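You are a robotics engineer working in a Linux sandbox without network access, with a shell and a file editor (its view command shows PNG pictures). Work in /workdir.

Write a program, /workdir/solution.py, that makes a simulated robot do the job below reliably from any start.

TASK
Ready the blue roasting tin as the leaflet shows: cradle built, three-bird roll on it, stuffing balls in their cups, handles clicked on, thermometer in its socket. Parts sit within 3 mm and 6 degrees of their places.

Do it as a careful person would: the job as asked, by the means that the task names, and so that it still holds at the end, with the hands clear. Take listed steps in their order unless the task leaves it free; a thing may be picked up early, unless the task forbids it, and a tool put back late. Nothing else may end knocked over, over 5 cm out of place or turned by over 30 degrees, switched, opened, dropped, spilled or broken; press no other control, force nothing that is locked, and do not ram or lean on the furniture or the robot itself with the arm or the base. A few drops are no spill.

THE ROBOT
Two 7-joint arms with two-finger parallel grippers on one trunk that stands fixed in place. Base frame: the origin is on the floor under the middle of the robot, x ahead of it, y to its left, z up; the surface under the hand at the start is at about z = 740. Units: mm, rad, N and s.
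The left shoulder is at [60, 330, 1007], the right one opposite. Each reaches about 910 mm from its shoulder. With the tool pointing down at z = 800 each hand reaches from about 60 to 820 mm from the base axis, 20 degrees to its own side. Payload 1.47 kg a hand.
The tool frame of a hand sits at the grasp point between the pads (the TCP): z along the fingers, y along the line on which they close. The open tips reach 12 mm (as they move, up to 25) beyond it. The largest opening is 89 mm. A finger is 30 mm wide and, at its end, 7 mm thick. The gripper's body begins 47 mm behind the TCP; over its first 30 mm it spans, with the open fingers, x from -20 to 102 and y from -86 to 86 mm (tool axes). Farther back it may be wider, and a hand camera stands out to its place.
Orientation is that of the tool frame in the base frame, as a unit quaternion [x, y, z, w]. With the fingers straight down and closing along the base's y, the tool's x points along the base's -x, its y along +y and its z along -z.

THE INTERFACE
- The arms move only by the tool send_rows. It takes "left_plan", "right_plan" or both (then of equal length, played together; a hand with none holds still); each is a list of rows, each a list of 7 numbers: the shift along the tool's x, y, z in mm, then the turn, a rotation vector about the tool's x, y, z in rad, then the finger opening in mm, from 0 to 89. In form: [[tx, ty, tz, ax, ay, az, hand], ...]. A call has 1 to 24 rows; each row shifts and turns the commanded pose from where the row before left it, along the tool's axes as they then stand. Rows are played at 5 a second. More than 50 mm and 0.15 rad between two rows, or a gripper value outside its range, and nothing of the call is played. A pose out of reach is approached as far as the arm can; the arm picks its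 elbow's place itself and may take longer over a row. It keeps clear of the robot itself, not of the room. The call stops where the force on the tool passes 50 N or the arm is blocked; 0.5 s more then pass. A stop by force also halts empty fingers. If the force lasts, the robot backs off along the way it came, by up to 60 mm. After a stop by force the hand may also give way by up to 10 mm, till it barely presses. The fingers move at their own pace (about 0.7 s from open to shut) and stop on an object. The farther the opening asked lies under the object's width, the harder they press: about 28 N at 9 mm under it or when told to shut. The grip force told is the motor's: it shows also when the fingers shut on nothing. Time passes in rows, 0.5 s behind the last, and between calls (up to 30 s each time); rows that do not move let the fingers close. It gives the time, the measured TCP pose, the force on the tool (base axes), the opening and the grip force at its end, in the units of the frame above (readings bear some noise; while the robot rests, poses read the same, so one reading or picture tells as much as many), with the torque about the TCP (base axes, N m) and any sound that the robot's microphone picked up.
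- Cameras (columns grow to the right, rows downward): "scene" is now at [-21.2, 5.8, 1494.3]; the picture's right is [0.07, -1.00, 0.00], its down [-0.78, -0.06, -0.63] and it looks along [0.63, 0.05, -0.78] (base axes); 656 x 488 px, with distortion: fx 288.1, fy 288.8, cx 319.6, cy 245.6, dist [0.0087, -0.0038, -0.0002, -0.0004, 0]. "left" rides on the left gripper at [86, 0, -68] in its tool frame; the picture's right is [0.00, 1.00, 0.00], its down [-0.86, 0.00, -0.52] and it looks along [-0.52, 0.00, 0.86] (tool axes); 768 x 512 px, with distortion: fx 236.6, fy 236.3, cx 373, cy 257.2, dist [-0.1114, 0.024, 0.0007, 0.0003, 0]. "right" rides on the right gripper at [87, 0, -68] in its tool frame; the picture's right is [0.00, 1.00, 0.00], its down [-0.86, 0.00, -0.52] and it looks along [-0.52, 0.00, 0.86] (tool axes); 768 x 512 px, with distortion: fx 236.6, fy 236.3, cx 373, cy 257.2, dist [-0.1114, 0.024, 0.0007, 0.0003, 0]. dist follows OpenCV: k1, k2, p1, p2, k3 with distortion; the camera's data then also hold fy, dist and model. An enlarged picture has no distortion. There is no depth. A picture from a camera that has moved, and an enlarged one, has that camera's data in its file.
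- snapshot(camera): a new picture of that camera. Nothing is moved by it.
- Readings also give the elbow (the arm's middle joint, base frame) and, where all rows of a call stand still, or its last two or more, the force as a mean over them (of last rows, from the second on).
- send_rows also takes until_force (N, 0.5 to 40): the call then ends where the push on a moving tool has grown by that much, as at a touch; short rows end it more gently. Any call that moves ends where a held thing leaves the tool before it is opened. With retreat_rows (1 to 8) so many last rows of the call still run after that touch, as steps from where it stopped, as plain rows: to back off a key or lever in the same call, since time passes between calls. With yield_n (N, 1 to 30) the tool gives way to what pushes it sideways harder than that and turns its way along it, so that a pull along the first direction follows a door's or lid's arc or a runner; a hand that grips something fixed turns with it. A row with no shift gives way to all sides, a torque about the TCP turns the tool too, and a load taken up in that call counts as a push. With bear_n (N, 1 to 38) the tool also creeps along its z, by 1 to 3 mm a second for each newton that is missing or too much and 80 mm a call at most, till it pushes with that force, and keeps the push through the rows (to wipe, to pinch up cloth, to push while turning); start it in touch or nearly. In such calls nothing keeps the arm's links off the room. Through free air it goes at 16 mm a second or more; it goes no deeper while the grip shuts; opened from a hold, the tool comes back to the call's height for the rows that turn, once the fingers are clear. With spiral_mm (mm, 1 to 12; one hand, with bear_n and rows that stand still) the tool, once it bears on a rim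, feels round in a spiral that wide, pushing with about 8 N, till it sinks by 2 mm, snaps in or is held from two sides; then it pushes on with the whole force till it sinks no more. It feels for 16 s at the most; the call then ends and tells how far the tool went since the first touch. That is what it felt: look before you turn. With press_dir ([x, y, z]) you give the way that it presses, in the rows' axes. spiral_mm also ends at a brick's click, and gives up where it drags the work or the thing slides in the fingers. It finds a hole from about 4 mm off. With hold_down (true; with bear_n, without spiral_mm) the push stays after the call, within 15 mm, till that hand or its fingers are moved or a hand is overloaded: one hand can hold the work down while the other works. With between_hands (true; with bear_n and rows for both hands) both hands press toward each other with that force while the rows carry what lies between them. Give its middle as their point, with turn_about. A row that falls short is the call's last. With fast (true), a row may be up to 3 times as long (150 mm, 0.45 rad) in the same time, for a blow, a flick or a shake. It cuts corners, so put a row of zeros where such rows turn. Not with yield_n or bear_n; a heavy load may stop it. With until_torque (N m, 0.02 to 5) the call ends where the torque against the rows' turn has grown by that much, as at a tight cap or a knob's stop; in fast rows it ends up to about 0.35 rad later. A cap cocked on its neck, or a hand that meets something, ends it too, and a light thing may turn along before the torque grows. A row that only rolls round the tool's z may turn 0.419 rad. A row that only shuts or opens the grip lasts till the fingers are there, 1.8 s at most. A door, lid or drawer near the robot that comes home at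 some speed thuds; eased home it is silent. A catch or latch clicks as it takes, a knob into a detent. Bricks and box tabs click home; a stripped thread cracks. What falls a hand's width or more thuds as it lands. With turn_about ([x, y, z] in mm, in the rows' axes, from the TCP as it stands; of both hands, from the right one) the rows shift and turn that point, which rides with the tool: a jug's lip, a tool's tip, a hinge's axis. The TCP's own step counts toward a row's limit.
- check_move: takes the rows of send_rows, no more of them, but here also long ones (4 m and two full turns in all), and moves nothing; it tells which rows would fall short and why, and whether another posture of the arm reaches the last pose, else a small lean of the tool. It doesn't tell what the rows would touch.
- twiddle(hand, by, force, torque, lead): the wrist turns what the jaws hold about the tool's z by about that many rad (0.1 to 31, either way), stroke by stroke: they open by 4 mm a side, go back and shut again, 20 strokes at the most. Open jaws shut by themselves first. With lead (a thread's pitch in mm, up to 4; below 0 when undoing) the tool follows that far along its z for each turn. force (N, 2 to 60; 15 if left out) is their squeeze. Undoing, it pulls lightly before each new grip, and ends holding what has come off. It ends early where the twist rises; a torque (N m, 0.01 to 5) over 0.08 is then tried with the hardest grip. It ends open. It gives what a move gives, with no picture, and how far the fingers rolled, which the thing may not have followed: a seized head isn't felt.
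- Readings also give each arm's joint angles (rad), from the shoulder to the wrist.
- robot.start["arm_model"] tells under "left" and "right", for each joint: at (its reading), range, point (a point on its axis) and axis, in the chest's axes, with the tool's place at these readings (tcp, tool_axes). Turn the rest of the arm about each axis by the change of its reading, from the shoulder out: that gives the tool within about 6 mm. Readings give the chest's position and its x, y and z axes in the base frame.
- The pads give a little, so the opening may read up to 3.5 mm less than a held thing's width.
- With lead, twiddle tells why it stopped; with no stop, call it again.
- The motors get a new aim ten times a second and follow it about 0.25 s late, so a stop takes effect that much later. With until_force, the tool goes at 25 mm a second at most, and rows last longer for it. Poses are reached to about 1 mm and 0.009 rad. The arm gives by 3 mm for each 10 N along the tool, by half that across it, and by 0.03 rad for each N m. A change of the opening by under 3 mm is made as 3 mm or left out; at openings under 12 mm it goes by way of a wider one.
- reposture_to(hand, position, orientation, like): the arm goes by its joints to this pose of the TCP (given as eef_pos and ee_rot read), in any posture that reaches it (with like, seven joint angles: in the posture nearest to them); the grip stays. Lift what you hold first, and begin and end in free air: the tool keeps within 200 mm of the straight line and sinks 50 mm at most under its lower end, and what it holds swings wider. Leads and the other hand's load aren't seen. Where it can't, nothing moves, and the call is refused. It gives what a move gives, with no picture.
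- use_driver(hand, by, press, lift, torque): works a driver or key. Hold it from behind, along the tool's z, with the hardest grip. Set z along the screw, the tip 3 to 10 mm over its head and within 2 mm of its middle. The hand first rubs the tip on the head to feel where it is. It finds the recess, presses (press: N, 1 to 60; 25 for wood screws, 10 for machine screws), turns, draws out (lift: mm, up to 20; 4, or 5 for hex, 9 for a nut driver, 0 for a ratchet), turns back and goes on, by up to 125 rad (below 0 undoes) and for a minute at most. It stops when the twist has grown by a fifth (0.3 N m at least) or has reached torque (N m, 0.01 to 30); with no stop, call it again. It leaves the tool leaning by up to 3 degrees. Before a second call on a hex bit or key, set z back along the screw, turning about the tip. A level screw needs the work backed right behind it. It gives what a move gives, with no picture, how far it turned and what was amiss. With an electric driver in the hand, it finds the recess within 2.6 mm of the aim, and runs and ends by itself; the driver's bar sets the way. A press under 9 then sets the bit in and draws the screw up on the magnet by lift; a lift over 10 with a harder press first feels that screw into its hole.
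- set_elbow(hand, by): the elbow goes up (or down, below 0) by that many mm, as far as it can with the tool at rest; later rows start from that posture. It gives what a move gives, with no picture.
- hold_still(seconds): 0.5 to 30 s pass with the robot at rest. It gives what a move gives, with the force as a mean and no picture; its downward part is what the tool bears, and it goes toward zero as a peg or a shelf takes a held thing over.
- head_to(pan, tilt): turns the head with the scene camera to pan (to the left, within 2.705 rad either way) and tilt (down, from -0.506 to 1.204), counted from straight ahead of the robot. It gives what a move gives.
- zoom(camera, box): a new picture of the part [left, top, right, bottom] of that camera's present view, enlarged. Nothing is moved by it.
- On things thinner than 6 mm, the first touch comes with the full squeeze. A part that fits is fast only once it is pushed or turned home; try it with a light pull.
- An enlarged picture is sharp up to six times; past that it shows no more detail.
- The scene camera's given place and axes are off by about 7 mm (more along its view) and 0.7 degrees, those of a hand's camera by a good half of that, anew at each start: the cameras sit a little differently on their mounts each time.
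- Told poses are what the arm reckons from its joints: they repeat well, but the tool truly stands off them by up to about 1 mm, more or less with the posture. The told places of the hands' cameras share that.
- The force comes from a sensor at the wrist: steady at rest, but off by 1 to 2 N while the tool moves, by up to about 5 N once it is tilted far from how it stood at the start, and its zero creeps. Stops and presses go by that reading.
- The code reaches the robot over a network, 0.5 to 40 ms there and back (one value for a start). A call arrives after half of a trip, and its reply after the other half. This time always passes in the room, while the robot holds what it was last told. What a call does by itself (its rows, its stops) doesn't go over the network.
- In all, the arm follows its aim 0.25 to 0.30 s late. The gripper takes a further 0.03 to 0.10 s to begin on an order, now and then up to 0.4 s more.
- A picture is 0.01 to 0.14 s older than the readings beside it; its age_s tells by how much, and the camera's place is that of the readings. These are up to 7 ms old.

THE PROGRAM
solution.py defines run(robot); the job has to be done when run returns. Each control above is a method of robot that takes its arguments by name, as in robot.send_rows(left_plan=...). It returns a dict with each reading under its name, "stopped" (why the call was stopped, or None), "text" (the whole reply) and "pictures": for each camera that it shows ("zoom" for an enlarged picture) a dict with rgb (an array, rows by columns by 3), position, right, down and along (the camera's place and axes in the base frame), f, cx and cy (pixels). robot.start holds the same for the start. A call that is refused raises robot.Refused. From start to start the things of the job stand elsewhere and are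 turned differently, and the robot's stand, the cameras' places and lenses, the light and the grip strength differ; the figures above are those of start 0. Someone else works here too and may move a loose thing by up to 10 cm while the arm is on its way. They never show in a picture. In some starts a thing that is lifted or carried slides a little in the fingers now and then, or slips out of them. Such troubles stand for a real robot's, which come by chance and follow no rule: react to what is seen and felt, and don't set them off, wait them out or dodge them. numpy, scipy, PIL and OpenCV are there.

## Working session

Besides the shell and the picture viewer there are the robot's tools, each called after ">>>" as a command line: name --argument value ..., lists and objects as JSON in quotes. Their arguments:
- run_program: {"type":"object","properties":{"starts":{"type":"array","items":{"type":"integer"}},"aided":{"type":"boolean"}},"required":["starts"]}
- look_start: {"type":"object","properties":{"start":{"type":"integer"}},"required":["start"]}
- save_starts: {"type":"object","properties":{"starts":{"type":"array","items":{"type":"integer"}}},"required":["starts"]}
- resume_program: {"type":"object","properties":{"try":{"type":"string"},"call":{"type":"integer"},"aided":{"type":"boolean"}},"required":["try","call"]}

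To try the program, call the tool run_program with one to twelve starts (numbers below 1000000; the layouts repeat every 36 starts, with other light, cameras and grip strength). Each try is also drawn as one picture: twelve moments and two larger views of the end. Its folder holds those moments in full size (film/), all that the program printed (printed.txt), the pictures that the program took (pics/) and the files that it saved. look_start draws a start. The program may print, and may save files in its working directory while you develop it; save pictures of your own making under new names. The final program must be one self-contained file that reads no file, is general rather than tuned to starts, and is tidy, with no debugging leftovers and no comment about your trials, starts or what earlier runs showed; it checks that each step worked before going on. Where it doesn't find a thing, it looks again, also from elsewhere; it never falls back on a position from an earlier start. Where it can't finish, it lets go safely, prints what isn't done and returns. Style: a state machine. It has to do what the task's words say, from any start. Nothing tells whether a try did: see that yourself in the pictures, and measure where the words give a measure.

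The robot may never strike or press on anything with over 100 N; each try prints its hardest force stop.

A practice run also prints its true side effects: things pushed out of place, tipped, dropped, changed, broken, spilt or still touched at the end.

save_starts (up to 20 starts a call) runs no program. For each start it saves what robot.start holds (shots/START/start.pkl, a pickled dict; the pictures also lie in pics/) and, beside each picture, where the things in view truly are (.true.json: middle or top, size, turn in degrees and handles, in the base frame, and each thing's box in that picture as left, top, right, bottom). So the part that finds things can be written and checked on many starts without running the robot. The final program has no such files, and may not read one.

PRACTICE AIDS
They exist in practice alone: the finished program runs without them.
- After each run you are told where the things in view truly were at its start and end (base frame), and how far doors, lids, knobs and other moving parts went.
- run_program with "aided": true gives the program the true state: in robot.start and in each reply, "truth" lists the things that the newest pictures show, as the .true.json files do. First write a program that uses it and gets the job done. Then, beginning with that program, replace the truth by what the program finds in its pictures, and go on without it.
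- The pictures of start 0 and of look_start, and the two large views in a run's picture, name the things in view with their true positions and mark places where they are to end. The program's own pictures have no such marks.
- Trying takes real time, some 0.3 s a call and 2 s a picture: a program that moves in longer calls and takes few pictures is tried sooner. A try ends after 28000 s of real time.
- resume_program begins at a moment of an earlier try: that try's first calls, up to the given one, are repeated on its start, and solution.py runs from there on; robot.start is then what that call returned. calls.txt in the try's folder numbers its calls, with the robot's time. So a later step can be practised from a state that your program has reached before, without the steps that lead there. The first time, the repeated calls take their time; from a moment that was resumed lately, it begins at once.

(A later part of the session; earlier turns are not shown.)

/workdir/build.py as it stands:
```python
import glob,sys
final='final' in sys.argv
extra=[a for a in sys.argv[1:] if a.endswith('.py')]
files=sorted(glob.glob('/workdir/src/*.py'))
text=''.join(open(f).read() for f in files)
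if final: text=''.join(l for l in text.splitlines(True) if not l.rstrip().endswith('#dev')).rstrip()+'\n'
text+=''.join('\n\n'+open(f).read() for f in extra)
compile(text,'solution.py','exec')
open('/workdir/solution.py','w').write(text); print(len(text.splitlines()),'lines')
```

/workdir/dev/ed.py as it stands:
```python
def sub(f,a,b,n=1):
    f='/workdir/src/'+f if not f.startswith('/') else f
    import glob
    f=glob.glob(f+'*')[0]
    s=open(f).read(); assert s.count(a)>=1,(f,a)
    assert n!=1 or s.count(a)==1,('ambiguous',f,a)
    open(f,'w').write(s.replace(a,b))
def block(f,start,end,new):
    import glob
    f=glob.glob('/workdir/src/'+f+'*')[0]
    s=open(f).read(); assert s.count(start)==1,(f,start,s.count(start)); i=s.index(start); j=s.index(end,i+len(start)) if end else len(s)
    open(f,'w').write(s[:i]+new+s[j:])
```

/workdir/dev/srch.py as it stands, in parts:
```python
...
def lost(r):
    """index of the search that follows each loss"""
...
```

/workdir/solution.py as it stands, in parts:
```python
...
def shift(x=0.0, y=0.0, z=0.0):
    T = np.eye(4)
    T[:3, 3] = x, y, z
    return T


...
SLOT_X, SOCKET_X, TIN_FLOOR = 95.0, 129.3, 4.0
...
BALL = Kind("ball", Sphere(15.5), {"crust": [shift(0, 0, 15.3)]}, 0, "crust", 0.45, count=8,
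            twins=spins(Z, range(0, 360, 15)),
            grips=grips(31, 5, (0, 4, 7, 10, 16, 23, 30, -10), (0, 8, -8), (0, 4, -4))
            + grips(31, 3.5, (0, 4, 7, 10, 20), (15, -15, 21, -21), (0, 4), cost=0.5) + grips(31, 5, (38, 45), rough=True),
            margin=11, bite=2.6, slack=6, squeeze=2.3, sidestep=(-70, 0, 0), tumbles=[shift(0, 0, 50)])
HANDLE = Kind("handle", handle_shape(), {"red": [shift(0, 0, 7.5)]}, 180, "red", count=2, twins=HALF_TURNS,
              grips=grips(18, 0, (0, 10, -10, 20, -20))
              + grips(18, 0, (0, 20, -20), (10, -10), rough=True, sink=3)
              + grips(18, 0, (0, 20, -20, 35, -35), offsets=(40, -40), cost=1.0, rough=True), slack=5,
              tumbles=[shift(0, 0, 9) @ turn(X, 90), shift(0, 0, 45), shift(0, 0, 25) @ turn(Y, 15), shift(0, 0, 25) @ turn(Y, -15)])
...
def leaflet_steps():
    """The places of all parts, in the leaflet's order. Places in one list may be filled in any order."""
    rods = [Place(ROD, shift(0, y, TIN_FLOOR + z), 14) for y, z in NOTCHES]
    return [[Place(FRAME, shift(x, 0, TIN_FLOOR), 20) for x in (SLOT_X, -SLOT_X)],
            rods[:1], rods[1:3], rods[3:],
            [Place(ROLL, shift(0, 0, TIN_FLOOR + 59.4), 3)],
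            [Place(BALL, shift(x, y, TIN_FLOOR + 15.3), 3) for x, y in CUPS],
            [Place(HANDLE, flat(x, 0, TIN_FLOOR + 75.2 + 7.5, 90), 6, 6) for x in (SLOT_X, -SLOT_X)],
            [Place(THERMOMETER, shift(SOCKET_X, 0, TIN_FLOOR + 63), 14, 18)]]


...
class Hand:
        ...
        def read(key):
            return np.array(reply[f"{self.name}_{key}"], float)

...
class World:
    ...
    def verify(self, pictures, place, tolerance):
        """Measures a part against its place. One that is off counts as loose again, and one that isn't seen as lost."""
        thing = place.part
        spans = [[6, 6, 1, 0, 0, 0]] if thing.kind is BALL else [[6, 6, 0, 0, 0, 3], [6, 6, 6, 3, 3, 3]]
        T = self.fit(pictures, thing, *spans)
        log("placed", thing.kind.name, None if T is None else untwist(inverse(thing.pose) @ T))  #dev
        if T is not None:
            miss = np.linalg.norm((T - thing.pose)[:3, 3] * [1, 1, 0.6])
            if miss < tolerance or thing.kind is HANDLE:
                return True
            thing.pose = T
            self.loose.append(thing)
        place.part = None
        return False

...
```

```bash
cd /workdir && python3 - <<'E'
import sys; sys.path.insert(0,'dev')
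from ed import *
sub('60', '''        """Measures a part against its place. One that is off counts as loose again, and one that isn't seen as lost."""
''', '''        """Measures a part against its place. One that is off counts as loose again, and one that isn't seen as lost.

        A ball gets more leeway: it can't rest just beside the play that its cup allows."""
''')
sub('60', "if miss < tolerance or thing.kind is HANDLE:", "if miss < tolerance + (thing.kind is BALL) or thing.kind is HANDLE:")
sub('27', "shift(SOCKET_X, 0, TIN_FLOOR + 63), 14, 18)", "shift(SOCKET_X, 0, TIN_FLOOR + 63.6), 14, 17.4)")
E
python3 build.py; python3 -c "import ast;ast.parse(open('solution.py').read())"; rm -rf /tmp/src_053; cp -r src /tmp/src_053; df -h /workdir | tail -1
```

```text
2476 lines
/dev/vda        252G   11G   71G  14% /
```

>>> run_program --starts '[18,19,20,21,22,23,24,25,26]'

```text
start 18: the program ran to its end; ended at 1165 s after 709 calls; force stops 0; side effects: none; picture: runs/053_start18/film.png
truly, at the start (base frame, mm): blue roasting tin middle [565.0, 210.0, 758.0], turned -90.0 degrees; cradle frame middle [475.0, 464.0, 791.0], turned -89.0 degrees; cradle frame middle [476.0, 416.0, 791.0], turned -89.0 degrees; cradle rod middle [617.0, 495.0, 759.0], turned -94.0 degrees; cradle rod middle [649.0, 493.0, 759.0], turned -94.0 degrees; cradle rod middle [681.0, 491.0, 759.0], turned -94.0 degrees; cradle rod middle [713.0, 489.0, 759.0], turned -94.0 degrees; cradle rod middle [745.0, 488.0, 759.0], turned -94.0 degrees; three-bird roll middle [629.0, -90.0, 772.0], turned -90.0 degrees; stuffing ball middle [380.0, 263.0, 755.0], turned -13.0 degrees; stuffing ball middle [288.0, -37.0, 755.0], turned 110.0 degrees; stuffing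 ball middle [385.0, -102.0, 755.0], turned 135.0 degrees; stuffing ball middle [807.0, -104.0, 755.0], turned -157.0 degrees; stuffing ball middle [341.0, 67.0, 755.0], turned 145.0 degrees; stuffing ball middle [516.0, -36.0, 759.0], turned -150.0 degrees; stuffing ball middle [791.0, -12.0, 755.0], turned 49.0 degrees
truly, at the end (base frame, mm): blue roasting tin middle [565.0, 210.0, 758.0], turned -90.0 degrees; cradle frame middle [565.0, 114.0, 787.0], turned -90.0 degrees; cradle frame middle [565.0, 305.0, 787.0], turned -90.0 degrees; cradle rod middle [566.0, 211.0, 770.0], turned 90.0 degrees; cradle rod middle [587.0, 211.0, 780.0], turned 90.0 degrees; cradle rod middle [543.0, 211.0, 780.0], turned 90.0 degrees; cradle rod middle [607.0, 211.0, 786.0], turned 90.0 degrees; cradle rod middle [523.0, 211.0, 786.0], turned 90.0 degrees; three-bird roll middle [565.0, 210.0, 803.0], turned -90.0 degrees; stuffing ball middle [651.0, 111.0, 759.0], turned 1.0 degrees; stuffing ball middle [479.0, 177.0, 759.0], turned 170.0 degrees; stuffing ball middle [479.0, 110.0, 759.0], turned -158.0 degrees; stuffing ball middle [479.0, 243.0, 759.0], turned -173.0 degrees; stuffing ball middle [650.0, 308.0, 759.0], turned -170.0 degrees; stuffing ball middle [651.0, 177.0, 759.0], turned -105.0 degrees; stuffing ball middle [480.0, 309.0, 759.0], turned 44.0 degrees
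setback in GRASP the fingers met something on their way down
slid thermometer [-0.2 -0.   0.7  0.   0.   0. ]

start 19: the program ran to its end; ended at 1264 s after 756 calls; force stops 0; side effects: none; picture: runs/053_start19/film.png
truly, at the start (base frame, mm): blue roasting tin middle [665.0, 160.0, 758.0], turned -90.0 degrees; cradle frame middle [605.0, 408.0, 791.0], turned -89.0 degrees; cradle frame middle [606.0, 360.0, 791.0], turned -89.0 degrees; cradle rod middle [704.0, 435.0, 759.0], turned -85.0 degrees; cradle rod middle [736.0, 437.0, 759.0], turned -85.0 degrees; cradle rod middle [768.0, 440.0, 759.0], turned -85.0 degrees; cradle rod middle [800.0, 443.0, 759.0], turned -85.0 degrees; cradle rod middle [832.0, 446.0, 759.0], turned -85.0 degrees; three-bird roll middle [729.0, -140.0, 772.0], turned -90.0 degrees; stuffing ball middle [519.0, -123.0, 755.0], turned 122.0 degrees; stuffing ball middle [611.0, -54.0, 759.0], turned 73.0 degrees; stuffing ball middle [487.0, -329.0, 755.0], turned 21.0 degrees; stuffing ball middle [652.0, -193.0, 759.0], turned -85.0 degrees; stuffing ball middle [832.0, 152.0, 755.0], turned -151.0 degrees; stuffing ball middle [480.0, 106.0, 755.0], turned -134.0 degrees; stuffing ball middle [859.0, -107.0, 755.0], turned -22.0 degrees
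truly, at the end (base frame, mm): blue roasting tin middle [665.0, 160.0, 758.0], turned -90.0 degrees; cradle frame middle [665.0, 256.0, 787.0], turned -90.0 degrees; cradle frame middle [665.0, 65.0, 787.0], turned 90.0 degrees; cradle rod middle [665.0, 162.0, 770.0], turned 90.0 degrees; cradle rod middle [687.0, 161.0, 780.0], turned 90.0 degrees; cradle rod middle [643.0, 161.0, 780.0], turned 90.0 degrees; cradle rod middle [707.0, 162.0, 786.0], turned 90.0 degrees; cradle rod middle [622.0, 161.0, 786.0], turned 90.0 degrees; three-bird roll middle [665.0, 161.0, 803.0], turned -90.0 degrees; stuffing ball middle [750.0, 260.0, 759.0], turned 145.0 degrees; stuffing ball middle [749.0, 61.0, 759.0], turned 146.0 degrees; stuffing ball middle [579.0, 128.0, 759.0], turned 21.0 degrees; stuffing ball middle [577.0, 62.0, 759.0], turned -100.0 degrees; stuffing ball middle [579.0, 192.0, 759.0], turned -106.0 degrees; stuffing ball middle [750.0, 127.0, 759.0], turned -106.0 degrees; stuffing ball middle [580.0, 260.0, 759.0], turned -36.0 degrees
slid frame [ 2.5 -0.   3.3  0.   3.5  0. ]
setback in SEAT the frame doesn't go down into its place
slid frame [-1.2  0.  -0.7 -0.  -1.5 -0. ]
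slid rod [ 0.6  0.   0.5  0.   0.4 -0. ]
slid rod [ 0.3 -0.  -0.4  0.   0.6  0. ]
slid roll [-1.3  0.   2.2 -0.   1.5 -0. ]

start 20: the program ran to its end; ended at 1559 s after 821 calls; force stops 0; side effects: none; picture: runs/053_start20/film.png
truly, at the start (base frame, mm): blue roasting tin middle [565.0, 60.0, 758.0], turned -90.0 degrees; cradle frame middle [519.0, 365.0, 791.0], turned -86.0 degrees; cradle frame middle [523.0, 318.0, 791.0], turned -86.0 degrees; cradle rod middle [623.0, 336.0, 759.0], turned -91.0 degrees; cradle rod middle [655.0, 335.0, 759.0], turned -91.0 degrees; cradle rod middle [687.0, 334.0, 759.0], turned -91.0 degrees; cradle rod middle [719.0, 334.0, 759.0], turned -91.0 degrees; cradle rod middle [751.0, 333.0, 759.0], turned -91.0 degrees; three-bird roll middle [630.0, -250.0, 772.0], turned -93.0 degrees; stuffing ball middle [380.0, -124.0, 755.0], turned -29.0 degrees; stuffing ball middle [351.0, -295.0, 755.0], turned 150.0 degrees; stuffing ball middle [496.0, -214.0, 759.0], turned -85.0 degrees; stuffing ball middle [491.0, -324.0, 759.0], turned -132.0 degrees; stuffing ball middle [400.0, 79.0, 755.0], turned -160.0 degrees; stuffing ball middle [571.0, -152.0, 759.0], turned 85.0 degrees; stuffing ball middle [728.0, -114.0, 755.0], turned -95.0 degrees
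truly, at the end (base frame, mm): blue roasting tin middle [565.0, 60.0, 758.0], turned -90.0 degrees; cradle frame middle [565.0, -35.0, 787.0], turned -90.0 degrees; cradle frame middle [565.0, 155.0, 787.0], turned -90.0 degrees; cradle rod middle [524.0, 62.0, 786.0], turned 90.0 degrees; cradle rod middle [543.0, 61.0, 780.0], turned 90.0 degrees; cradle rod middle [587.0, 61.0, 780.0], turned 90.0 degrees; cradle rod middle [566.0, 61.0, 770.0], turned 90.0 degrees; cradle rod middle [607.0, 63.0, 786.0], turned 90.0 degrees; three-bird roll middle [565.0, 60.0, 803.0], turned -90.0 degrees; stuffing ball middle [479.0, 27.0, 759.0], turned 32.0 degrees; stuffing ball middle [478.0, 159.0, 759.0], turned 150.0 degrees; stuffing ball middle [650.0, 160.0, 759.0], turned -39.0 degrees; stuffing ball middle [479.0, 94.0, 759.0], turned -162.0 degrees; stuffing ball middle [649.0, 93.0, 759.0], turned -130.0 degrees; stuffing ball middle [651.0, 28.0, 759.0], turned 71.0 degrees; stuffing ball middle [479.0, -39.0, 759.0], turned -154.0 degrees
slid rod [ 0.2 -0.  -0.3 -0.  -1.4  0. ]
slid rod [ 0.4 -0.  -1.2  0.   0.1 -0. ]
slid rod [ 1.4 -0.   1.  -0.  -0.6  0. ]
setback in CHOOSE the handle can't be brought to its place
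setback in CHOOSE the handle can't be brought to its place
setback in CHOOSE the handle can't be brought to its place
setback in CHOOSE the handle can't be brought to its place
setback in CHOOSE the handle can't be brought to its place
setback in CHOOSE the handle can't be brought to its place
Stopped because the handle can't be brought to its place. Not in place: 1 x handle, 1 x thermometer

start 21: the program ran to its end; ended at 490 s after 177 calls; force stops 0; side effects: none; picture: runs/053_start21/film.png
truly, at the start (base frame, mm): blue roasting tin middle [565.0, 160.0, 758.0], turned -90.0 degrees; cradle frame middle [475.0, 449.0, 791.0], turned -96.0 degrees; cradle frame middle [470.0, 401.0, 791.0], turned -96.0 degrees; cradle rod middle [615.0, 448.0, 759.0], turned -93.0 degrees; cradle rod middle [647.0, 446.0, 759.0], turned -93.0 degrees; cradle rod middle [679.0, 444.0, 759.0], turned -93.0 degrees; cradle rod middle [711.0, 443.0, 759.0], turned -93.0 degrees; cradle rod middle [743.0, 441.0, 759.0], turned -93.0 degrees; three-bird roll middle [629.0, -140.0, 772.0], turned -90.0 degrees; stuffing ball middle [340.0, -37.0, 755.0], turned 40.0 degrees; stuffing ball middle [532.0, -215.0, 759.0], turned 33.0 degrees; stuffing ball middle [475.0, -220.0, 759.0], turned -86.0 degrees; stuffing ball middle [702.0, -122.0, 756.0], turned -146.0 degrees; stuffing ball middle [408.0, -29.0, 755.0], turned -20.0 degrees; stuffing ball middle [766.0, -150.0, 755.0], turned -79.0 degrees; stuffing ball middle [801.0, -88.0, 755.0], turned 93.0 degrees
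truly, at the end (base frame, mm): blue roasting tin middle [565.0, 160.0, 758.0], turned -90.0 degrees; cradle frame middle [489.0, 512.0, 761.0], turned -89.0 degrees; cradle frame middle [564.0, 65.0, 787.0], turned -90.0 degrees; cradle rod middle [615.0, 448.0, 759.0], turned -93.0 degrees; cradle rod middle [647.0, 446.0, 759.0], turned -93.0 degrees; cradle rod middle [679.0, 444.0, 759.0], turned -93.0 degrees; cradle rod middle [711.0, 443.0, 759.0], turned -93.0 degrees; cradle rod middle [743.0, 441.0, 759.0], turned -93.0 degrees; three-bird roll middle [629.0, -140.0, 772.0], turned -90.0 degrees; stuffing ball middle [340.0, -37.0, 755.0], turned 40.0 degrees; stuffing ball middle [532.0, -215.0, 759.0], turned 33.0 degrees; stuffing ball middle [475.0, -220.0, 759.0], turned -86.0 degrees; stuffing ball middle [702.0, -122.0, 756.0], turned -146.0 degrees; stuffing ball middle [408.0, -29.0, 755.0], turned -20.0 degrees; stuffing ball middle [766.0, -150.0, 755.0], turned -79.0 degrees; stuffing ball middle [801.0, -88.0, 755.0], turned 93.0 degrees
setback in CARRY the arm was stopped on its way
LOST frame [480. 431. 900.] 71
setback in CHOOSE the frame can't be brought to its place
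setback in CHOOSE the frame can't be brought to its place
setback in CHOOSE the frame can't be brought to its place
setback in CHOOSE the frame can't be brought to its place
setback in CHOOSE the frame can't be brought to its place
setback in CHOOSE the frame can't be brought to its place
Stopped because the frame can't be brought to its place. Not in place: 1 x frame, 5 x rod, 1 x roll, 8 x ball, 2 x handle, 1 x thermometer

start 22: the program ran to its end; ended at 1103 s after 677 calls; force stops 0; side effects: none; picture: runs/053_start22/film.png
truly, at the start (base frame, mm): blue roasting tin middle [565.0, 110.0, 758.0], turned -90.0 degrees; cradle frame middle [516.0, 359.0, 791.0], turned -102.0 degrees; cradle frame middle [506.0, 312.0, 791.0], turned -102.0 degrees; cradle rod middle [610.0, 405.0, 759.0], turned -85.0 degrees; cradle rod middle [642.0, 408.0, 759.0], turned -85.0 degrees; cradle rod middle [674.0, 411.0, 759.0], turned -85.0 degrees; cradle rod middle [706.0, 414.0, 759.0], turned -85.0 degrees; cradle rod middle [738.0, 417.0, 759.0], turned -85.0 degrees; three-bird roll middle [629.0, -190.0, 772.0], turned -90.0 degrees; stuffing ball middle [409.0, 48.0, 755.0], turned -147.0 degrees; stuffing ball middle [718.0, -129.0, 755.0], turned 97.0 degrees; stuffing ball middle [555.0, -183.0, 759.0], turned -128.0 degrees; stuffing ball middle [290.0, -182.0, 755.0], turned 170.0 degrees; stuffing ball middle [350.0, -150.0, 755.0], turned -52.0 degrees; stuffing ball middle [757.0, -110.0, 755.0], turned -18.0 degrees; stuffing ball middle [711.0, -232.0, 755.0], turned -169.0 degrees
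truly, at the end (base frame, mm): blue roasting tin middle [565.0, 110.0, 758.0], turned -90.0 degrees; cradle frame middle [565.0, 15.0, 787.0], turned -90.0 degrees; cradle frame middle [566.0, 205.0, 787.0], turned -90.0 degrees; cradle rod middle [566.0, 112.0, 770.0], turned 90.0 degrees; cradle rod middle [587.0, 111.0, 780.0], turned 90.0 degrees; cradle rod middle [543.0, 111.0, 780.0], turned 90.0 degrees; cradle rod middle [607.0, 110.0, 786.0], turned 89.0 degrees; cradle rod middle [523.0, 111.0, 786.0], turned 89.0 degrees; three-bird roll middle [565.0, 110.0, 803.0], turned -90.0 degrees; stuffing ball middle [651.0, 144.0, 759.0], turned -102.0 degrees; stuffing ball middle [651.0, 77.0, 759.0], turned 83.0 degrees; stuffing ball middle [650.0, 12.0, 759.0], turned -143.0 degrees; stuffing ball middle [480.0, 209.0, 759.0], turned -47.0 degrees; stuffing ball middle [480.0, 142.0, 759.0], turned -51.0 degrees; stuffing ball middle [479.0, 77.0, 759.0], turned -18.0 degrees; stuffing ball middle [478.0, 10.0, 759.0], turned 177.0 degrees
slid rod [ 0.9 -0.   1.3  0.   0.1 -0. ]
slid rod [-0.  -0.  -1.3  0.   0.5 -0. ]

start 23: the program ran to its end; ended at 1083 s after 657 calls; force stops 0; side effects: none; picture: runs/053_start23/film.png
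truly, at the start (base frame, mm): blue roasting tin middle [413.0, 124.0, 758.0], turned 8.0 degrees; cradle frame middle [482.0, 351.0, 791.0], turned -85.0 degrees; cradle frame middle [487.0, 303.0, 791.0], turned -85.0 degrees; cradle rod middle [590.0, 404.0, 759.0], turned -83.0 degrees; cradle rod middle [622.0, 408.0, 759.0], turned -83.0 degrees; cradle rod middle [653.0, 411.0, 759.0], turned -83.0 degrees; cradle rod middle [685.0, 415.0, 759.0], turned -83.0 degrees; cradle rod middle [717.0, 418.0, 759.0], turned -83.0 degrees; three-bird roll middle [629.0, -190.0, 772.0], turned -90.0 degrees; stuffing ball middle [614.0, 12.0, 755.0], turned -166.0 degrees; stuffing ball middle [721.0, -72.0, 755.0], turned 97.0 degrees; stuffing ball middle [539.0, -167.0, 759.0], turned 110.0 degrees; stuffing ball middle [555.0, -105.0, 759.0], turned -4.0 degrees; stuffing ball middle [785.0, -158.0, 755.0], turned -168.0 degrees; stuffing ball middle [413.0, -275.0, 755.0], turned -86.0 degrees; stuffing ball middle [402.0, -157.0, 755.0], turned 167.0 degrees
truly, at the end (base frame, mm): blue roasting tin middle [413.0, 124.0, 758.0], turned 8.0 degrees; cradle frame middle [507.0, 137.0, 787.0], turned -172.0 degrees; cradle frame middle [319.0, 110.0, 787.0], turned -172.0 degrees; cradle rod middle [413.0, 124.0, 770.0], turned -172.0 degrees; cradle rod middle [415.0, 102.0, 780.0], turned -172.0 degrees; cradle rod middle [408.0, 145.0, 780.0], turned -172.0 degrees; cradle rod middle [419.0, 83.0, 786.0], turned -171.0 degrees; cradle rod middle [407.0, 165.0, 786.0], turned -172.0 degrees; three-bird roll middle [413.0, 124.0, 803.0], turned -172.0 degrees; stuffing ball middle [524.0, 53.0, 759.0], turned -98.0 degrees; stuffing ball middle [327.0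, 25.0, 759.0], turned 134.0 degrees; stuffing ball middle [459.0, 44.0, 759.0], turned -167.0 degrees; stuffing ball middle [499.0, 224.0, 759.0], turned -10.0 degrees; stuffing ball middle [303.0, 194.0, 759.0], turned 5.0 degrees; stuffing ball middle [367.0, 206.0, 759.0], turned -3.0 degrees; stuffing ball middle [393.0, 36.0, 759.0], turned 145.0 degrees
slid rod [ 0.9 -0.   0.7 -0.  -0.2 -0. ]
slid rod [ 1.2 -0.   0.7 -0.  -0.6 -0. ]

start 24: the program ran to its end; ended at 1719 s after 935 calls; force stops 0; side effects: none; picture: runs/053_start24/film.png
truly, at the start (base frame, mm): blue roasting tin middle [615.0, 160.0, 758.0], turned -90.0 degrees; cradle frame middle [483.0, 399.0, 791.0], turned -90.0 degrees; cradle frame middle [483.0, 351.0, 791.0], turned -90.0 degrees; cradle rod middle [667.0, 442.0, 759.0], turned -95.0 degrees; cradle rod middle [699.0, 439.0, 759.0], turned -95.0 degrees; cradle rod middle [731.0, 436.0, 759.0], turned -95.0 degrees; cradle rod middle [763.0, 433.0, 759.0], turned -95.0 degrees; cradle rod middle [795.0, 430.0, 759.0], turned -95.0 degrees; three-bird roll middle [679.0, -140.0, 772.0], turned -90.0 degrees; stuffing ball middle [440.0, 202.0, 755.0], turned -44.0 degrees; stuffing ball middle [397.0, -21.0, 755.0], turned -48.0 degrees; stuffing ball middle [454.0, 130.0, 755.0], turned -29.0 degrees; stuffing ball middle [375.0, -238.0, 755.0], turned -50.0 degrees; stuffing ball middle [605.0, -58.0, 759.0], turned -82.0 degrees; stuffing ball middle [791.0, -35.0, 755.0], turned 37.0 degrees; stuffing ball middle [768.0, -156.0, 755.0], turned -69.0 degrees
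truly, at the end (base frame, mm): blue roasting tin middle [615.0, 160.0, 758.0], turned -90.0 degrees; cradle frame middle [616.0, 256.0, 787.0], turned 90.0 degrees; cradle frame middle [615.0, 65.0, 787.0], turned -90.0 degrees; cradle rod middle [594.0, 161.0, 780.0], turned 90.0 degrees; cradle rod middle [637.0, 160.0, 780.0], turned 90.0 degrees; cradle rod middle [616.0, 161.0, 770.0], turned 90.0 degrees; cradle rod middle [658.0, 159.0, 786.0], turned -90.0 degrees; cradle rod middle [574.0, 162.0, 786.0], turned 90.0 degrees; three-bird roll middle [616.0, 159.0, 803.0], turned -90.0 degrees; stuffing ball middle [701.0, 128.0, 759.0], turned -30.0 degrees; stuffing ball middle [701.0, 260.0, 759.0], turned -1.0 degrees; stuffing ball middle [701.0, 62.0, 759.0], turned -8.0 degrees; stuffing ball middle [530.0, 128.0, 759.0], turned 10.0 degrees; stuffing ball middle [702.0, 194.0, 759.0], turned -37.0 degrees; stuffing ball middle [530.0, 260.0, 759.0], turned 23.0 degrees; stuffing ball middle [529.0, 194.0, 759.0], turned -72.0 degrees
setback in CARRY the arm was stopped on its way
LOST frame [615. 256. 878.] 162
slid frame [ 0.1 -0.  11.7 -0.  -2.  -0. ]
slid rod [ 1.  -0.  -1.2 -0.  -0.9  0. ]
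setback in LIFT the roll didn't come up
LOST roll [ 676. -139.  876.] 418
slid roll [ 0.4 -0.   1.1 -0.  -1.1  0. ]
setback in CARRY the arm was stopped on its way
LOST handle [488. 407. 900.] 720

start 25: the program ran to its end; ended at 1206 s after 773 calls; force stops 0; side effects: none; picture: runs/053_start25/film.png
truly, at the start (base frame, mm): blue roasting tin middle [665.0, 60.0, 758.0], turned -90.0 degrees; cradle frame middle [547.0, 303.0, 791.0], turned -90.0 degrees; cradle frame middle [547.0, 255.0, 791.0], turned -90.0 degrees; cradle rod middle [691.0, 339.0, 759.0], turned -89.0 degrees; cradle rod middle [723.0, 340.0, 759.0], turned -89.0 degrees; cradle rod middle [755.0, 341.0, 759.0], turned -89.0 degrees; cradle rod middle [787.0, 342.0, 759.0], turned -89.0 degrees; cradle rod middle [819.0, 342.0, 759.0], turned -89.0 degrees; three-bird roll middle [729.0, -240.0, 772.0], turned -90.0 degrees; stuffing ball middle [422.0, -129.0, 755.0], turned 144.0 degrees; stuffing ball middle [651.0, -317.0, 759.0], turned 162.0 degrees; stuffing ball middle [665.0, -187.0, 759.0], turned -178.0 degrees; stuffing ball middle [455.0, -22.0, 755.0], turned -90.0 degrees; stuffing ball middle [593.0, -178.0, 759.0], turned 76.0 degrees; stuffing ball middle [506.0, -216.0, 755.0], turned -60.0 degrees; stuffing ball middle [580.0, -300.0, 759.0], turned -168.0 degrees
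truly, at the end (base frame, mm): blue roasting tin middle [665.0, 60.0, 758.0], turned -90.0 degrees; cradle frame middle [664.0, -35.0, 787.0], turned -90.0 degrees; cradle frame middle [665.0, 155.0, 787.0], turned -90.0 degrees; cradle rod middle [665.0, 61.0, 770.0], turned -90.0 degrees; cradle rod middle [687.0, 61.0, 780.0], turned -90.0 degrees; cradle rod middle [643.0, 60.0, 780.0], turned -90.0 degrees; cradle rod middle [706.0, 61.0, 786.0], turned -90.0 degrees; cradle rod middle [622.0, 62.0, 786.0], turned -90.0 degrees; three-bird roll middle [665.0, 60.0, 803.0], turned -90.0 degrees; stuffing ball middle [579.0, 93.0, 759.0], turned 114.0 degrees; stuffing ball middle [578.0, -38.0, 759.0], turned 162.0 degrees; stuffing ball middle [749.0, -39.0, 759.0], turned -179.0 degrees; stuffing ball middle [752.0, 28.0, 759.0], turned 30.0 degrees; stuffing ball middle [751.0, 93.0, 759.0], turned 107.0 degrees; stuffing ball middle [751.0, 159.0, 759.0], turned -23.0 degrees; stuffing ball middle [578.0, 27.0, 759.0], turned -168.0 degrees
slid rod [ 0.6 -0.   0.4  0.   0.2  0. ]
setback in CHECK the thermometer doesn't sit right

start 26: the program ran to its end; ended at 1167 s after 720 calls; force stops 0; side effects: none; picture: runs/053_start26/film.png
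truly, at the start (base frame, mm): blue roasting tin middle [615.0, 160.0, 758.0], turned -90.0 degrees; cradle frame middle [510.0, 397.0, 791.0], turned -92.0 degrees; cradle frame middle [508.0, 349.0, 791.0], turned -92.0 degrees; cradle rod middle [660.0, 453.0, 759.0], turned -98.0 degrees; cradle rod middle [692.0, 448.0, 759.0], turned -98.0 degrees; cradle rod middle [723.0, 443.0, 759.0], turned -98.0 degrees; cradle rod middle [755.0, 439.0, 759.0], turned -98.0 degrees; cradle rod middle [787.0, 434.0, 759.0], turned -98.0 degrees; three-bird roll middle [679.0, -140.0, 772.0], turned -90.0 degrees; stuffing ball middle [788.0, 138.0, 755.0], turned -139.0 degrees; stuffing ball middle [369.0, 8.0, 755.0], turned -26.0 degrees; stuffing ball middle [525.0, -143.0, 759.0], turned 59.0 degrees; stuffing ball middle [464.0, -234.0, 755.0], turned 90.0 degrees; stuffing ball middle [778.0, -36.0, 755.0], turned 2.0 degrees; stuffing ball middle [389.0, 133.0, 755.0], turned -39.0 degrees; stuffing ball middle [372.0, -80.0, 755.0], turned 86.0 degrees
truly, at the end (base frame, mm): blue roasting tin middle [615.0, 160.0, 758.0], turned -90.0 degrees; cradle frame middle [615.0, 255.0, 787.0], turned -90.0 degrees; cradle frame middle [615.0, 65.0, 787.0], turned -90.0 degrees; cradle rod middle [616.0, 160.0, 770.0], turned 90.0 degrees; cradle rod middle [637.0, 161.0, 780.0], turned 90.0 degrees; cradle rod middle [593.0, 161.0, 780.0], turned 90.0 degrees; cradle rod middle [657.0, 161.0, 786.0], turned 90.0 degrees; cradle rod middle [574.0, 161.0, 786.0], turned 90.0 degrees; three-bird roll middle [615.0, 160.0, 803.0], turned -90.0 degrees; stuffing ball middle [528.0, 260.0, 759.0], turned 161.0 degrees; stuffing ball middle [702.0, 127.0, 759.0],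 turned 20.0 degrees; stuffing ball middle [528.0, 61.0, 759.0], turned 67.0 degrees; stuffing ball middle [700.0, 259.0, 759.0], turned 105.0 degrees; stuffing ball middle [531.0, 193.0, 759.0], turned -13.0 degrees; stuffing ball middle [701.0, 61.0, 759.0], turned -9.0 degrees; stuffing ball middle [700.0, 193.0, 759.0], turned 146.0 degrees
slid roll [-3.3 -0.   2.5 -0.   4.5 -0. ]
setback in CHECK the roll doesn't sit right
```

```bash
cd /workdir; sed -n 1,40p dev/fits.py; sed -n '/def rod_shape/,/return/p;/def frame_shape/,/return/p' src/25_parts.py; for s in 18 20; do awk '/== CHECK/{c=1} /== CHOOSE/{c=0} c' runs/053_start$s/log.txt | grep -B8 "placed rod" | grep "fit\|placed\|  l t\|  r t" | cut -c1-125; done
```

```text
import sys; sys.path.insert(0,'/workdir/dev')
import v; v.log=lambda *a:None
from v import *
import os,re
KINDS={k.name:k for k in (TIN,FRAME,ROD,ROLL,BALL,HANDLE,THERMOMETER,STAND,TRAY,ROLL.squashed)}
def rundir(r): return os.path.basename(sorted(glob.glob(f'/workdir/runs/{r}*'))[0])
def fits(r): return pickle.load(open(f'/workdir/runs/{rundir(r)}/fits.pkl','rb'))
def pic(r,n,pose=None):
    d=rundir(r); z=zooms(d); own=len(re.findall(r'^ +zoom \d+ ',open(f'/workdir/runs/{d}/log.txt').read(),re.M)); p=load(d+'/',z[len(z)-own+n])
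    if pose is not None: p.pose=pose
    return p
if __name__=='__main__':
    # fits.py RUN W COLS zoomnumbers...
    r=sys.argv[1]; F=fits(r); ims=[]
    for a in sys.argv[4:]:
        n=int(a.rstrip('x')); items=[]; p=pic(r,n)
        for name,nums,poses,T,proof in F:
            if n in nums: p.pose=poses[nums.index(n)]; items.append((KINDS[name].shape,T))
        im=draw(p,[] if a.endswith('x') else items[-3:],max(1,int(sys.argv[2])/768),0.75); cv2.putText(im,a,(5,25),0,0.8,(255,255,255),2); ims.append(cv2.resize(im,(int(sys.argv[2]),int(sys.argv[2])*2//3),interpolation=cv2.INTER_AREA))
    if os.path.exists('/workdir/m1.png'): os.remove('/workdir/m1.png')
    sheet(ims,int(sys.argv[3]))
def frame_shape():
    """Origin in the middle of the lower edge, x across the plate."""
    s = Shape(2.0)
    half = [(57.8, 0), (57.8, 75.2), (47.85, 75.2), (46.05, 38.7), (37.5, 38.7), (37.5, 44.1), (34.75, 48.3),
            (28.15, 48.3), (25.4, 44.1), (25.4, 32.6), (16.6, 32.6), (16.6, 38.05), (13.85, 42.25), (7.2, 42.25),
            (4.45, 38.05), (4.45, 22.1)]
    s.extrusion(half + [(-y, z) for y, z in half[::-1]], -3, 3, ALONG_X).box((-3, -57.8, 0), (3, 57.8, 22.1))
    for k in (1, -1):
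        for y0, y1, z in ((4.45, 57.8, 32.6), (25.4, 57.8, 38.7), (4.45, 16.6, 38.05), (25.4, 37.5, 44.1),
                          (7.2, 13.85, 42.25), (28.15, 34.75, 48.3), (47.85, 57.8, 75.2)):
            s.box((-3, k * y0, 22), (3, k * y1, z))
        s.cylinder(3, 75.2, 86, shift(0, k * 53), rims=(1,)).circle(2, 87, shift(0, k * 53))
    return s
def rod_shape():
    s = Shape(3.0).cylinder(3.25, -101, 101, ALONG_X, rims=())
    s.spacing = 1.0
    return s.cylinder(5.9, 101.6, 107.4, ALONG_X).cylinder(5.9, -107.4, -101.6, ALONG_X)
    l t 248.7 [521.14 208.61 857.69] e [ 0.02 -0.87 -0.4  -0.16 -0.05  0.01] F [ 0.3  0.4 -0.4] M [-0.06  0.05 -0.01] gap 16.
  fit tin (565.2 209.1 740.5 yaw -90.0 z 0.002 0.001 1.000) moved [ 0.06  0.04  0.52 -0.1  -0.03  0.  ] proof 0.84
  fit rod (566.2 208.7 769.4 yaw -90.0 z 0.000 0.000 1.000) moved [0.42 1.06 0.   0.   0.   0.03] proof 0.75
  fit rod (566.2 208.7 769.8 yaw -90.0 z -0.000 -0.003 1.000) moved [ 0.4   1.03  0.37 -0.    0.18  0.02] proof 0.75
placed rod [0.42 1.06 0.   0.   0.   0.03]
    l t 305.6 [533.68 209.21 863.52] e [-0.12  0.35 -0.66 -0.05 -0.1  -0.21] F [ 0.2  0.7 -0.1] M [-0.11  0.03 -0.02] gap 16.
  fit tin (565.1 209.1 740.6 yaw -90.0 z 0.001 -0.000 1.000) moved [ 0.02 -0.06  0.55 -0.06  0.01  0.01] proof 0.84
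  fit rod (587.0 209.0 779.9 yaw -90.1 z 0.000 0.000 1.000) moved [ 0.15  0.88  0.    0.    0.   -0.02] proof 0.75
  fit rod (586.9 209.0 780.3 yaw -90.1 z 0.000 0.003 1.000) moved [ 0.09  0.77  0.4  -0.   -0.16 -0.05] proof 0.75
placed rod [ 0.15  0.88  0.    0.    0.   -0.02]
    l t 359.4 [515.17 209.71 873.76] e [ 0.19 -0.45  0.18 -0.23 -0.15 -0.11] F [ 0.   0.7 -0.2] M [-0.11  0.01  0.01] gap 16.
  fit tin (565.3 209.4 740.4 yaw -90.1 z -0.000 0.001 1.000) moved [-0.29  0.14  0.43  0.02 -0.07 -0.03] proof 0.84
  fit rod (544.2 208.9 779.9 yaw -90.2 z 0.000 0.000 1.000) moved [ 0.28 -0.01  0.    0.    0.   -0.11] proof 0.72
  fit rod (544.2 209.0 780.9 yaw -90.2 z 0.000 0.004 1.000) moved [ 0.18 -0.04  1.02  0.   -0.23 -0.14] proof 0.72
placed rod [ 0.28 -0.01  0.    0.    0.   -0.11]
    l t 410.2 [562.34 208.71 872.7 ] e [ 0.52 -0.59  0.16  0.08 -0.02 -0.07] F [-0.1  0.5 -0.2] M [-0.08 -0.01 -0.01] gap 16.
  fit tin (565.1 209.2 740.3 yaw -90.1 z 0.001 -0.000 1.000) moved [-0.   -0.13  0.33 -0.05  0.01 -0.02] proof 0.82
  fit rod (607.7 208.5 786.0 yaw -90.1 z 0.000 0.000 1.000) moved [ 0.59  0.77  0.    0.    0.   -0.01] proof 0.7
  fit rod (607.3 208.8 788.8 yaw -90.0 z -0.000 -0.013 1.000) moved [ 0.36  0.32  2.81 -0.    0.74  0.08] proof 0.72
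placed rod [ 0.59  0.77  0.    0.    0.   -0.01]
    l t 466.0 [477.94 208.91 872.29] e [-0.03 -0.05 -0.02 -0.24 -0.1  -0.08] F [ 0.   0.5 -0.4] M [-0.07  0.   -0.01] gap 16.
  fit tin (565.3 209.3 740.1 yaw -90.0 z 0.000 0.001 1.000) moved [-0.17  0.13  0.13 -0.   -0.04  0.  ] proof 0.79
  fit rod (523.9 208.9 786.0 yaw -90.1 z 0.000 0.000 1.000) moved [ 0.39  0.52  0.    0.    0.   -0.02] proof 0.74
  fit rod (523.8 208.9 786.6 yaw -90.1 z 0.000 0.002 1.000) moved [ 0.3   0.44  0.63 -0.   -0.14 -0.05] proof 0.74
placed rod [ 0.39  0.52  0.    0.    0.   -0.02]
    l t 616.9 [519.66  62.52 858.7 ] e [ 0.43 -0.22  0.22 -0.    0.07 -0.12] F [0.3 0.3 0.1] M [-0.05  0.05  0.  ] gap 16.0 0
  fit tin (565.0 61.1 740.6 yaw -89.8 z 0.002 -0.002 1.000) moved [ 0.14  0.2   0.6  -0.13  0.09  0.03] proof 0.88
  fit rod (566.1 60.9 769.4 yaw -89.7 z 0.000 0.000 1.000) moved [0.25 1.22 0.   0.   0.   0.13] proof 0.8
  fit rod (566.1 60.8 769.2 yaw -89.6 z 0.000 -0.005 1.000) moved [ 0.36  1.26 -0.24 -0.    0.31  0.22] proof 0.8
placed rod [0.25 1.22 0.   0.   0.   0.13]
    l t 674.5 [533.18  61.7  861.7 ] e [0.03 0.49 0.18 0.11 0.   0.09] F [ 0.1  0.3 -0.2] M [-0.05  0.02  0.  ] gap 16.0 0.2 
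  fit tin (564.8 61.0 740.5 yaw -89.8 z 0.003 -0.001 1.000) moved [-0.01  0.02  0.53 -0.18  0.08  0.01] proof 0.87
  fit rod (587.0 61.1 779.9 yaw -89.9 z 0.000 0.000 1.000) moved [-0.02  1.17  0.    0.    0.   -0.11] proof 0.75
  fit rod (586.9 61.2 780.1 yaw -90.0 z -0.000 0.005 1.000) moved [-0.11  1.11  0.22 -0.   -0.3  -0.2 ] proof 0.75
placed rod [-0.02  1.17  0.    0.    0.   -0.11]
    l t 731.6 [506.94  60.7  869.69] e [-0.03  0.23 -0.01 -0.03  0.27  0.01] F [ 0.7  0.6 -0.1] M [-0.1   0.11  0.01] gap 16.
  fit tin (565.1 61.2 740.5 yaw -89.8 z 0.002 -0.001 1.000) moved [-0.05  0.1   0.49 -0.09  0.05 -0.02] proof 0.85
  fit rod (544.9 60.7 779.9 yaw -90.1 z 0.000 0.000 1.000) moved [ 0.4   0.87  0.    0.    0.   -0.26] proof 0.77
  fit rod (544.9 60.6 779.7 yaw -90.1 z 0.000 -0.002 1.000) moved [ 0.45  0.89 -0.23 -0.    0.11 -0.25] proof 0.77
placed rod [ 0.4   0.87  0.    0.    0.   -0.26]
    l t 790.0 [569.54  61.1  875.29] e [ 0.07 -0.75  0.01 -0.27  0.05  0.05] F [ 0.7  0.4 -0.1] M [-0.07  0.11  0.02] gap 16.
  fit tin (564.8 60.8 740.4 yaw -89.9 z -0.000 -0.001 1.000) moved [ 0.07 -0.11  0.35  0.    0.05 -0.03] proof 0.84
  fit rod (607.2 62.7 786.0 yaw -89.9 z 0.000 0.000 1.000) moved [-1.75  0.54  0.    0.    0.   -0.08] proof 0.75
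  fit rod (607.2 62.8 786.0 yaw -90.0 z -0.000 0.004 1.000) moved [-1.8   0.53  0.02 -0.   -0.23 -0.1 ] proof 0.74
placed rod [-1.75  0.54  0.    0.    0.   -0.08]
    l t 845.8 [478.76  62.31 872.7 ] e [ 0.3  -0.67  0.11 -0.25 -0.2  -0.18] F [ 0.8  0.7 -0.6] M [-0.12  0.12  0.  ] gap 16.
  fit tin (565.0 61.3 740.3 yaw -89.8 z 0.001 -0.001 1.000) moved [-0.32  0.02  0.29 -0.05  0.08  0.03] proof 0.82
  fit rod (524.2 61.4 786.0 yaw -89.9 z 0.000 0.000 1.000) moved [-0.48  0.99  0.    0.    0.   -0.07] proof 0.79
  fit rod (524.2 61.5 785.9 yaw -90.0 z -0.000 0.006 1.000) moved [-0.53  1.02 -0.14 -0.   -0.33 -0.13] proof 0.79
placed rod [-0.48  0.99  0.    0.    0.   -0.07]
```

```bash
cd /workdir && cat src/30_picture.py
```

```text
# ---------------------------------------------------------------- pictures and model fitting

def camera_pose(data):
    T = shift(*data["position"])
    u, _, v = np.linalg.svd(np.array([data["right"], data["down"], data["along"]]).T)
    T[:3, :3] = u @ v
    return T


class Picture:
    """An enlarged, undistorted picture. screens are solids (base frame) that may stand in the way."""

    def __init__(self, data, mount=np.eye(4)):
        self.rgb = np.ascontiguousarray(data["rgb"])
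        self.told = camera_pose(data)
        self.pose = self.told @ mount
        self.f, self.centre = data["f"], np.array([data["cx"], data["cy"]])
        self.screens = self.fingers = []
        self.size = np.array(self.rgb.shape[1::-1])
        self.tone = cv2.GaussianBlur(np.log(self.rgb.astype(np.float32) + 25), (0, 0), 0.9)
        self.fields = {}

    @property
    def eye(self):
        return self.pose[:3, 3]

    def project(self, points, pose=None):
        local = carry(inverse(self.pose if pose is None else pose), points)
        return self.f * local[..., :2] / np.maximum(local[..., 2:], 1.0) + self.centre

    def rays(self, pixels):
        pixels = (np.asarray(pixels, float) - self.centre) / self.f
        return unit(np.concatenate([pixels, np.ones_like(pixels[..., :1])], -1)) @ self.pose[:3, :3].T

    def at_height(self, pixels, z):
        rays = self.rays(pixels)
        return self.eye + rays * (z - self.eye[2]) / np.minimum(rays[..., 2:], -0.02)

    def scale(self, point):
        """Pixels per mm at a point."""
        return self.f / max((point - self.eye) @ self.pose[:3, 2], 10.0)

    def shows(self, pixels, border=4):
        return ((pixels >= border) & (pixels < self.size - border)).all(-1)

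    def field(self, blur):
        """Edge direction as a doubled-angle complex number: 1 long on a clear edge, 0 on a plain surface."""
        blur = round(blur * 2) / 2
        if blur not in self.fields:
            if blur:
                field = cv2.GaussianBlur(self.field(0).view(np.float32).reshape(*self.size[::-1], 2), (0, 0), blur)
            else:
                gx, gy = (cv2.Sobel(self.tone, -1, *d, scale=0.125) for d in ((1, 0), (0, 1)))
                xx, yy, xy = (cv2.GaussianBlur((a * b).sum(2), (0, 0), 0.7) for a, b in ((gx, gx), (gy, gy), (gx, gy)))
                floor = 8 * np.median((xx + yy)[::4, ::4]) + 2e-4
                field = np.dstack([xx - yy, 2 * xy]) / (xx + yy + floor)[..., None]
            self.fields[blur] = np.ascontiguousarray(field, np.float32).view(np.complex64)[..., 0]
        return self.fields[blur]

    def outline(self, shape, T, most=None, framed=True, screened=True):
        """The shape's edges that this picture shows: points (shape frame), pixels and normals."""
        eye = carry(inverse(T), self.eye)
        points, tangents = shape.edges(eye)
        pixels = self.project(carry(T, points))
        keep = (self.shows(pixels) | (not framed)) & (np.abs((unit(points - eye) * tangents).sum(1)) < 0.95)
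        keep[keep] = ~hidden(points[keep], eye, shape.solids)
        keep[keep] = ~hidden(carry(T, points[keep]), self.eye, self.screens * screened, 1.0)
        index = np.flatnonzero(keep)
        if most and len(index) > most:
            index = index[np.linspace(0, len(index) - 1, most).astype(int)]
        along = unit(self.project(carry(T, points[index] + 0.2 * tangents[index])) - pixels[index])
        return points[index], pixels[index], along[:, ::-1] * [-1, 1]

    def without(self, things):
        """A copy that lacks the edges which these things account for."""
        field, masks = self.field(0), np.zeros((12, *self.size[::-1]), np.uint8)
        for thing in things:
            _, pixels, normals = self.outline(thing.kind.shape, thing.pose)
            scale = self.scale(thing.pose[:3, 3])
            headings = np.rint(np.arctan2(normals[:, 1], normals[:, 0]) * 12 / np.pi).astype(int) % 12
            for pixel, along, heading in zip(pixels, 2 * scale * normals[:, ::-1] * [1, -1], headings):
                cv2.line(masks[heading], *np.rint([pixel - along, pixel + along]).astype(int).tolist(), 1, int(4 * scale) + 1)
        masks = masks | np.roll(masks, 1, 0) | np.roll(masks, -1, 0)
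        headings = np.rint(np.angle(field) * 6 / np.pi).astype(int) % 12
        rest = copy.copy(self)
        rest.fields = {0: field * (np.take_along_axis(masks, headings[None], 0)[0] == 0)}
        return rest

    def agreement(self, pixels, normals, blur=0.0):
        """Per edge point: 1 where the picture has an edge in that direction, about 0 elsewhere."""
        u, v = np.moveaxis(np.clip(np.rint(pixels), 0, self.size - 1).astype(np.int32), -1, 0)
        return (self.field(blur)[v, u] * (normals[..., 0] - 1j * normals[..., 1]) ** 2).real * self.shows(pixels, 1)

    def matches(self, shape, T, reach):
        """For each shown edge point, the picture's edge across it, at most reach pixels away."""
        points, pixels, normals = self.outline(shape, T)
        if not len(points):
            return points, pixels, normals, np.zeros(0)
        steps = np.arange(-int(reach) - 3, int(reach) + 3.01, 0.5)
        profile = 0
        for side in (-2, 0, 2):
            grid = ((pixels + side * normals[:, ::-1] * [1, -1])[:, None] + steps[:, None] * normals[:, None])
            profile = profile + cv2.remap(self.tone, grid.astype(np.float32), None, cv2.INTER_LINEAR,
                                          borderMode=cv2.BORDER_REPLICATE) / 3
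        slope = np.linalg.norm(profile[:, 4:] - profile[:, :-4], axis=2) / 2
        steps = steps[3:-3]
        left, middle, right = slope[:, :-2], slope[:, 1:-1], slope[:, 2:]
        merit = np.sqrt(middle) * np.exp(-0.5 * (steps / reach) ** 2) * ((middle >= left) & (middle > right))
        row, best = np.arange(len(points)), merit.argmax(1)
        left, middle, right = left[row, best], middle[row, best], right[row, best]
        offset = steps[best] + 0.25 * (right - left) / np.maximum(2 * middle - left - right, 1e-6)
        found = pixels + offset[:, None] * normals
        weight = self.agreement(found, normals).clip(0) * (merit[row, best] > 0)
        keep = weight > 0.15
        return points[keep], found[keep], normals[keep], weight[keep]


def from_above(pictures, low, high, scale=1.25):
    """Pictures from one place, joined into one that looks straight down on the table between low and high."""
    eye = pictures[0].eye
    data = dict(position=eye, right=-Y, down=-X, along=-Z, f=scale * (eye[2] - TABLE),
                cx=scale * (high[1] - eye[1]), cy=scale * (high[0] - eye[0]))
    size = (int(scale * (high[1] - low[1])), int(scale * (high[0] - low[0])))

    def lens(f, cx, cy):
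        return np.array([[f, 0, cx], [0, f, cy], [0, 0, 1.0]])

    rays = camera_pose(data)[:3, :3] @ np.linalg.inv(lens(data["f"], data["cx"], data["cy"]))
    total = np.zeros((*size[::-1], 4), np.float32)
    for picture in pictures:
        across, down = (np.minimum(np.arange(n), np.arange(n)[::-1]).clip(2, 40) - 2 for n in picture.size)
        weight = (np.outer(down, across)[..., None] ** 2).astype(np.float32)
        layer = cv2.warpPerspective(np.dstack([picture.rgb * weight, weight]),
                                    lens(picture.f, *picture.centre) @ picture.pose[:3, :3].T @ rays, size,
                                    flags=cv2.INTER_LINEAR | cv2.WARP_INVERSE_MAP)
        total += layer
    return Picture(dict(data, rgb=(total[..., :3] / np.maximum(total[..., 3:], 1e-3)).astype(np.uint8)))


def misfit(picture, match, T, camera=None):
    """Robust residuals (pixels) of matched edges for a pose of the shape, and of the camera."""
    points, pixels, normals, weight = match
    error = ((picture.project(carry(T, points), camera) - pixels) * normals).sum(1)
    return np.sign(error) * np.sqrt(weight * np.log1p(error ** 2))


def support(pictures, shape, T):
    """How much of the shape's outline the pictures bear out, from 0 to 1."""
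    values = np.concatenate([p.agreement(*p.outline(shape, T)[1:]) for p in pictures])
    return values.sum() / (len(values) + 8)


def search(pictures, shape, T, span, grain=0.7):
    """The best pose within span (mm and degrees along and about the shape's axes) of T, coarse to fine."""
    span = np.array(span, float)
    random = np.random.default_rng(0)
    size = np.sqrt((shape.edges(carry(inverse(T), pictures[0].eye))[0] ** 2).mean(0))
    lever = np.r_[1, 1, 1, np.radians(np.sqrt((size ** 2).sum() - size ** 2)).clip(0.1)]
    views = [(p, *p.outline(shape, T, 260)) for p in pictures]
    views = [view for view in views if len(view[1])]
    if not views:
        return T
    step = grain
    while np.prod(np.ceil(2 * span * lever / step).clip(1)) > 5000:
        step *= 1.15
    counts = np.ceil(2 * span * lever / step).clip(1).astype(int)
    trials = np.array(list(itertools.product(*[(np.arange(n) + 0.5) / n * 2 - 1 for n in counts]))) * span
    while True:
        turns = Rotation.from_rotvec(trials[:, 3:], degrees=True).as_matrix().astype(np.float32)
        score = 0
        for picture, points, _, normals in views:
            M = (inverse(picture.pose) @ T).astype(np.float32)
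            local = points.astype(np.float32) @ (M[:3, :3] @ turns).transpose(0, 2, 1) + carry(M, trials[:, None, :3])
            pixels = picture.f * local[..., :2] / np.maximum(local[..., 2:], 1) + picture.centre
            blur = min(0.4 * step * picture.scale(T[:3, 3]), 14)
            score = score + picture.agreement(pixels, normals, blur).sum(1)
        best = trials[np.argsort(-score)[:30]]
        if step <= grain:
            return T @ twist(best[0])
        spread = np.minimum(0.8 * step / lever, span)
        trials = np.r_[best, (best[:, None] + random.uniform(-1, 1, (len(best), 40, 6)) * spread).reshape(-1, 6)]
        step *= 0.55


def refine(pictures, shape, T, span, prior=None):
    """T fitted to the edges nearby; it stays near prior, the more so the smaller span is."""
    span = np.array(span, float)
    free = span > 0
    prior = T if prior is None else prior
    v = untwist(inverse(prior) @ T)

    def pose(values):
        v[free] = values
        return prior @ twist(v)

    for reach in (1.2, 0.8, 0.6):
        found = [(p, p.matches(shape, T, max(1.5, reach * p.scale(T[:3, 3])))) for p in pictures]
        result = least_squares(lambda values: np.concatenate(
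            [misfit(p, m, pose(values)) for p, m in found] + [4 * values / span[free]]),
            v[free].copy(), method="lm", max_nfev=80, ftol=1e-4)
        T = pose(result.x)
    return T


def locate(pictures, shape, T, span, grain=0.7):
    """The pose near T that fits the pictures best, and its support."""
    T = refine(pictures, shape, search(pictures, shape, T, span, grain), span, T)
    return T, support(pictures, shape, T)
```

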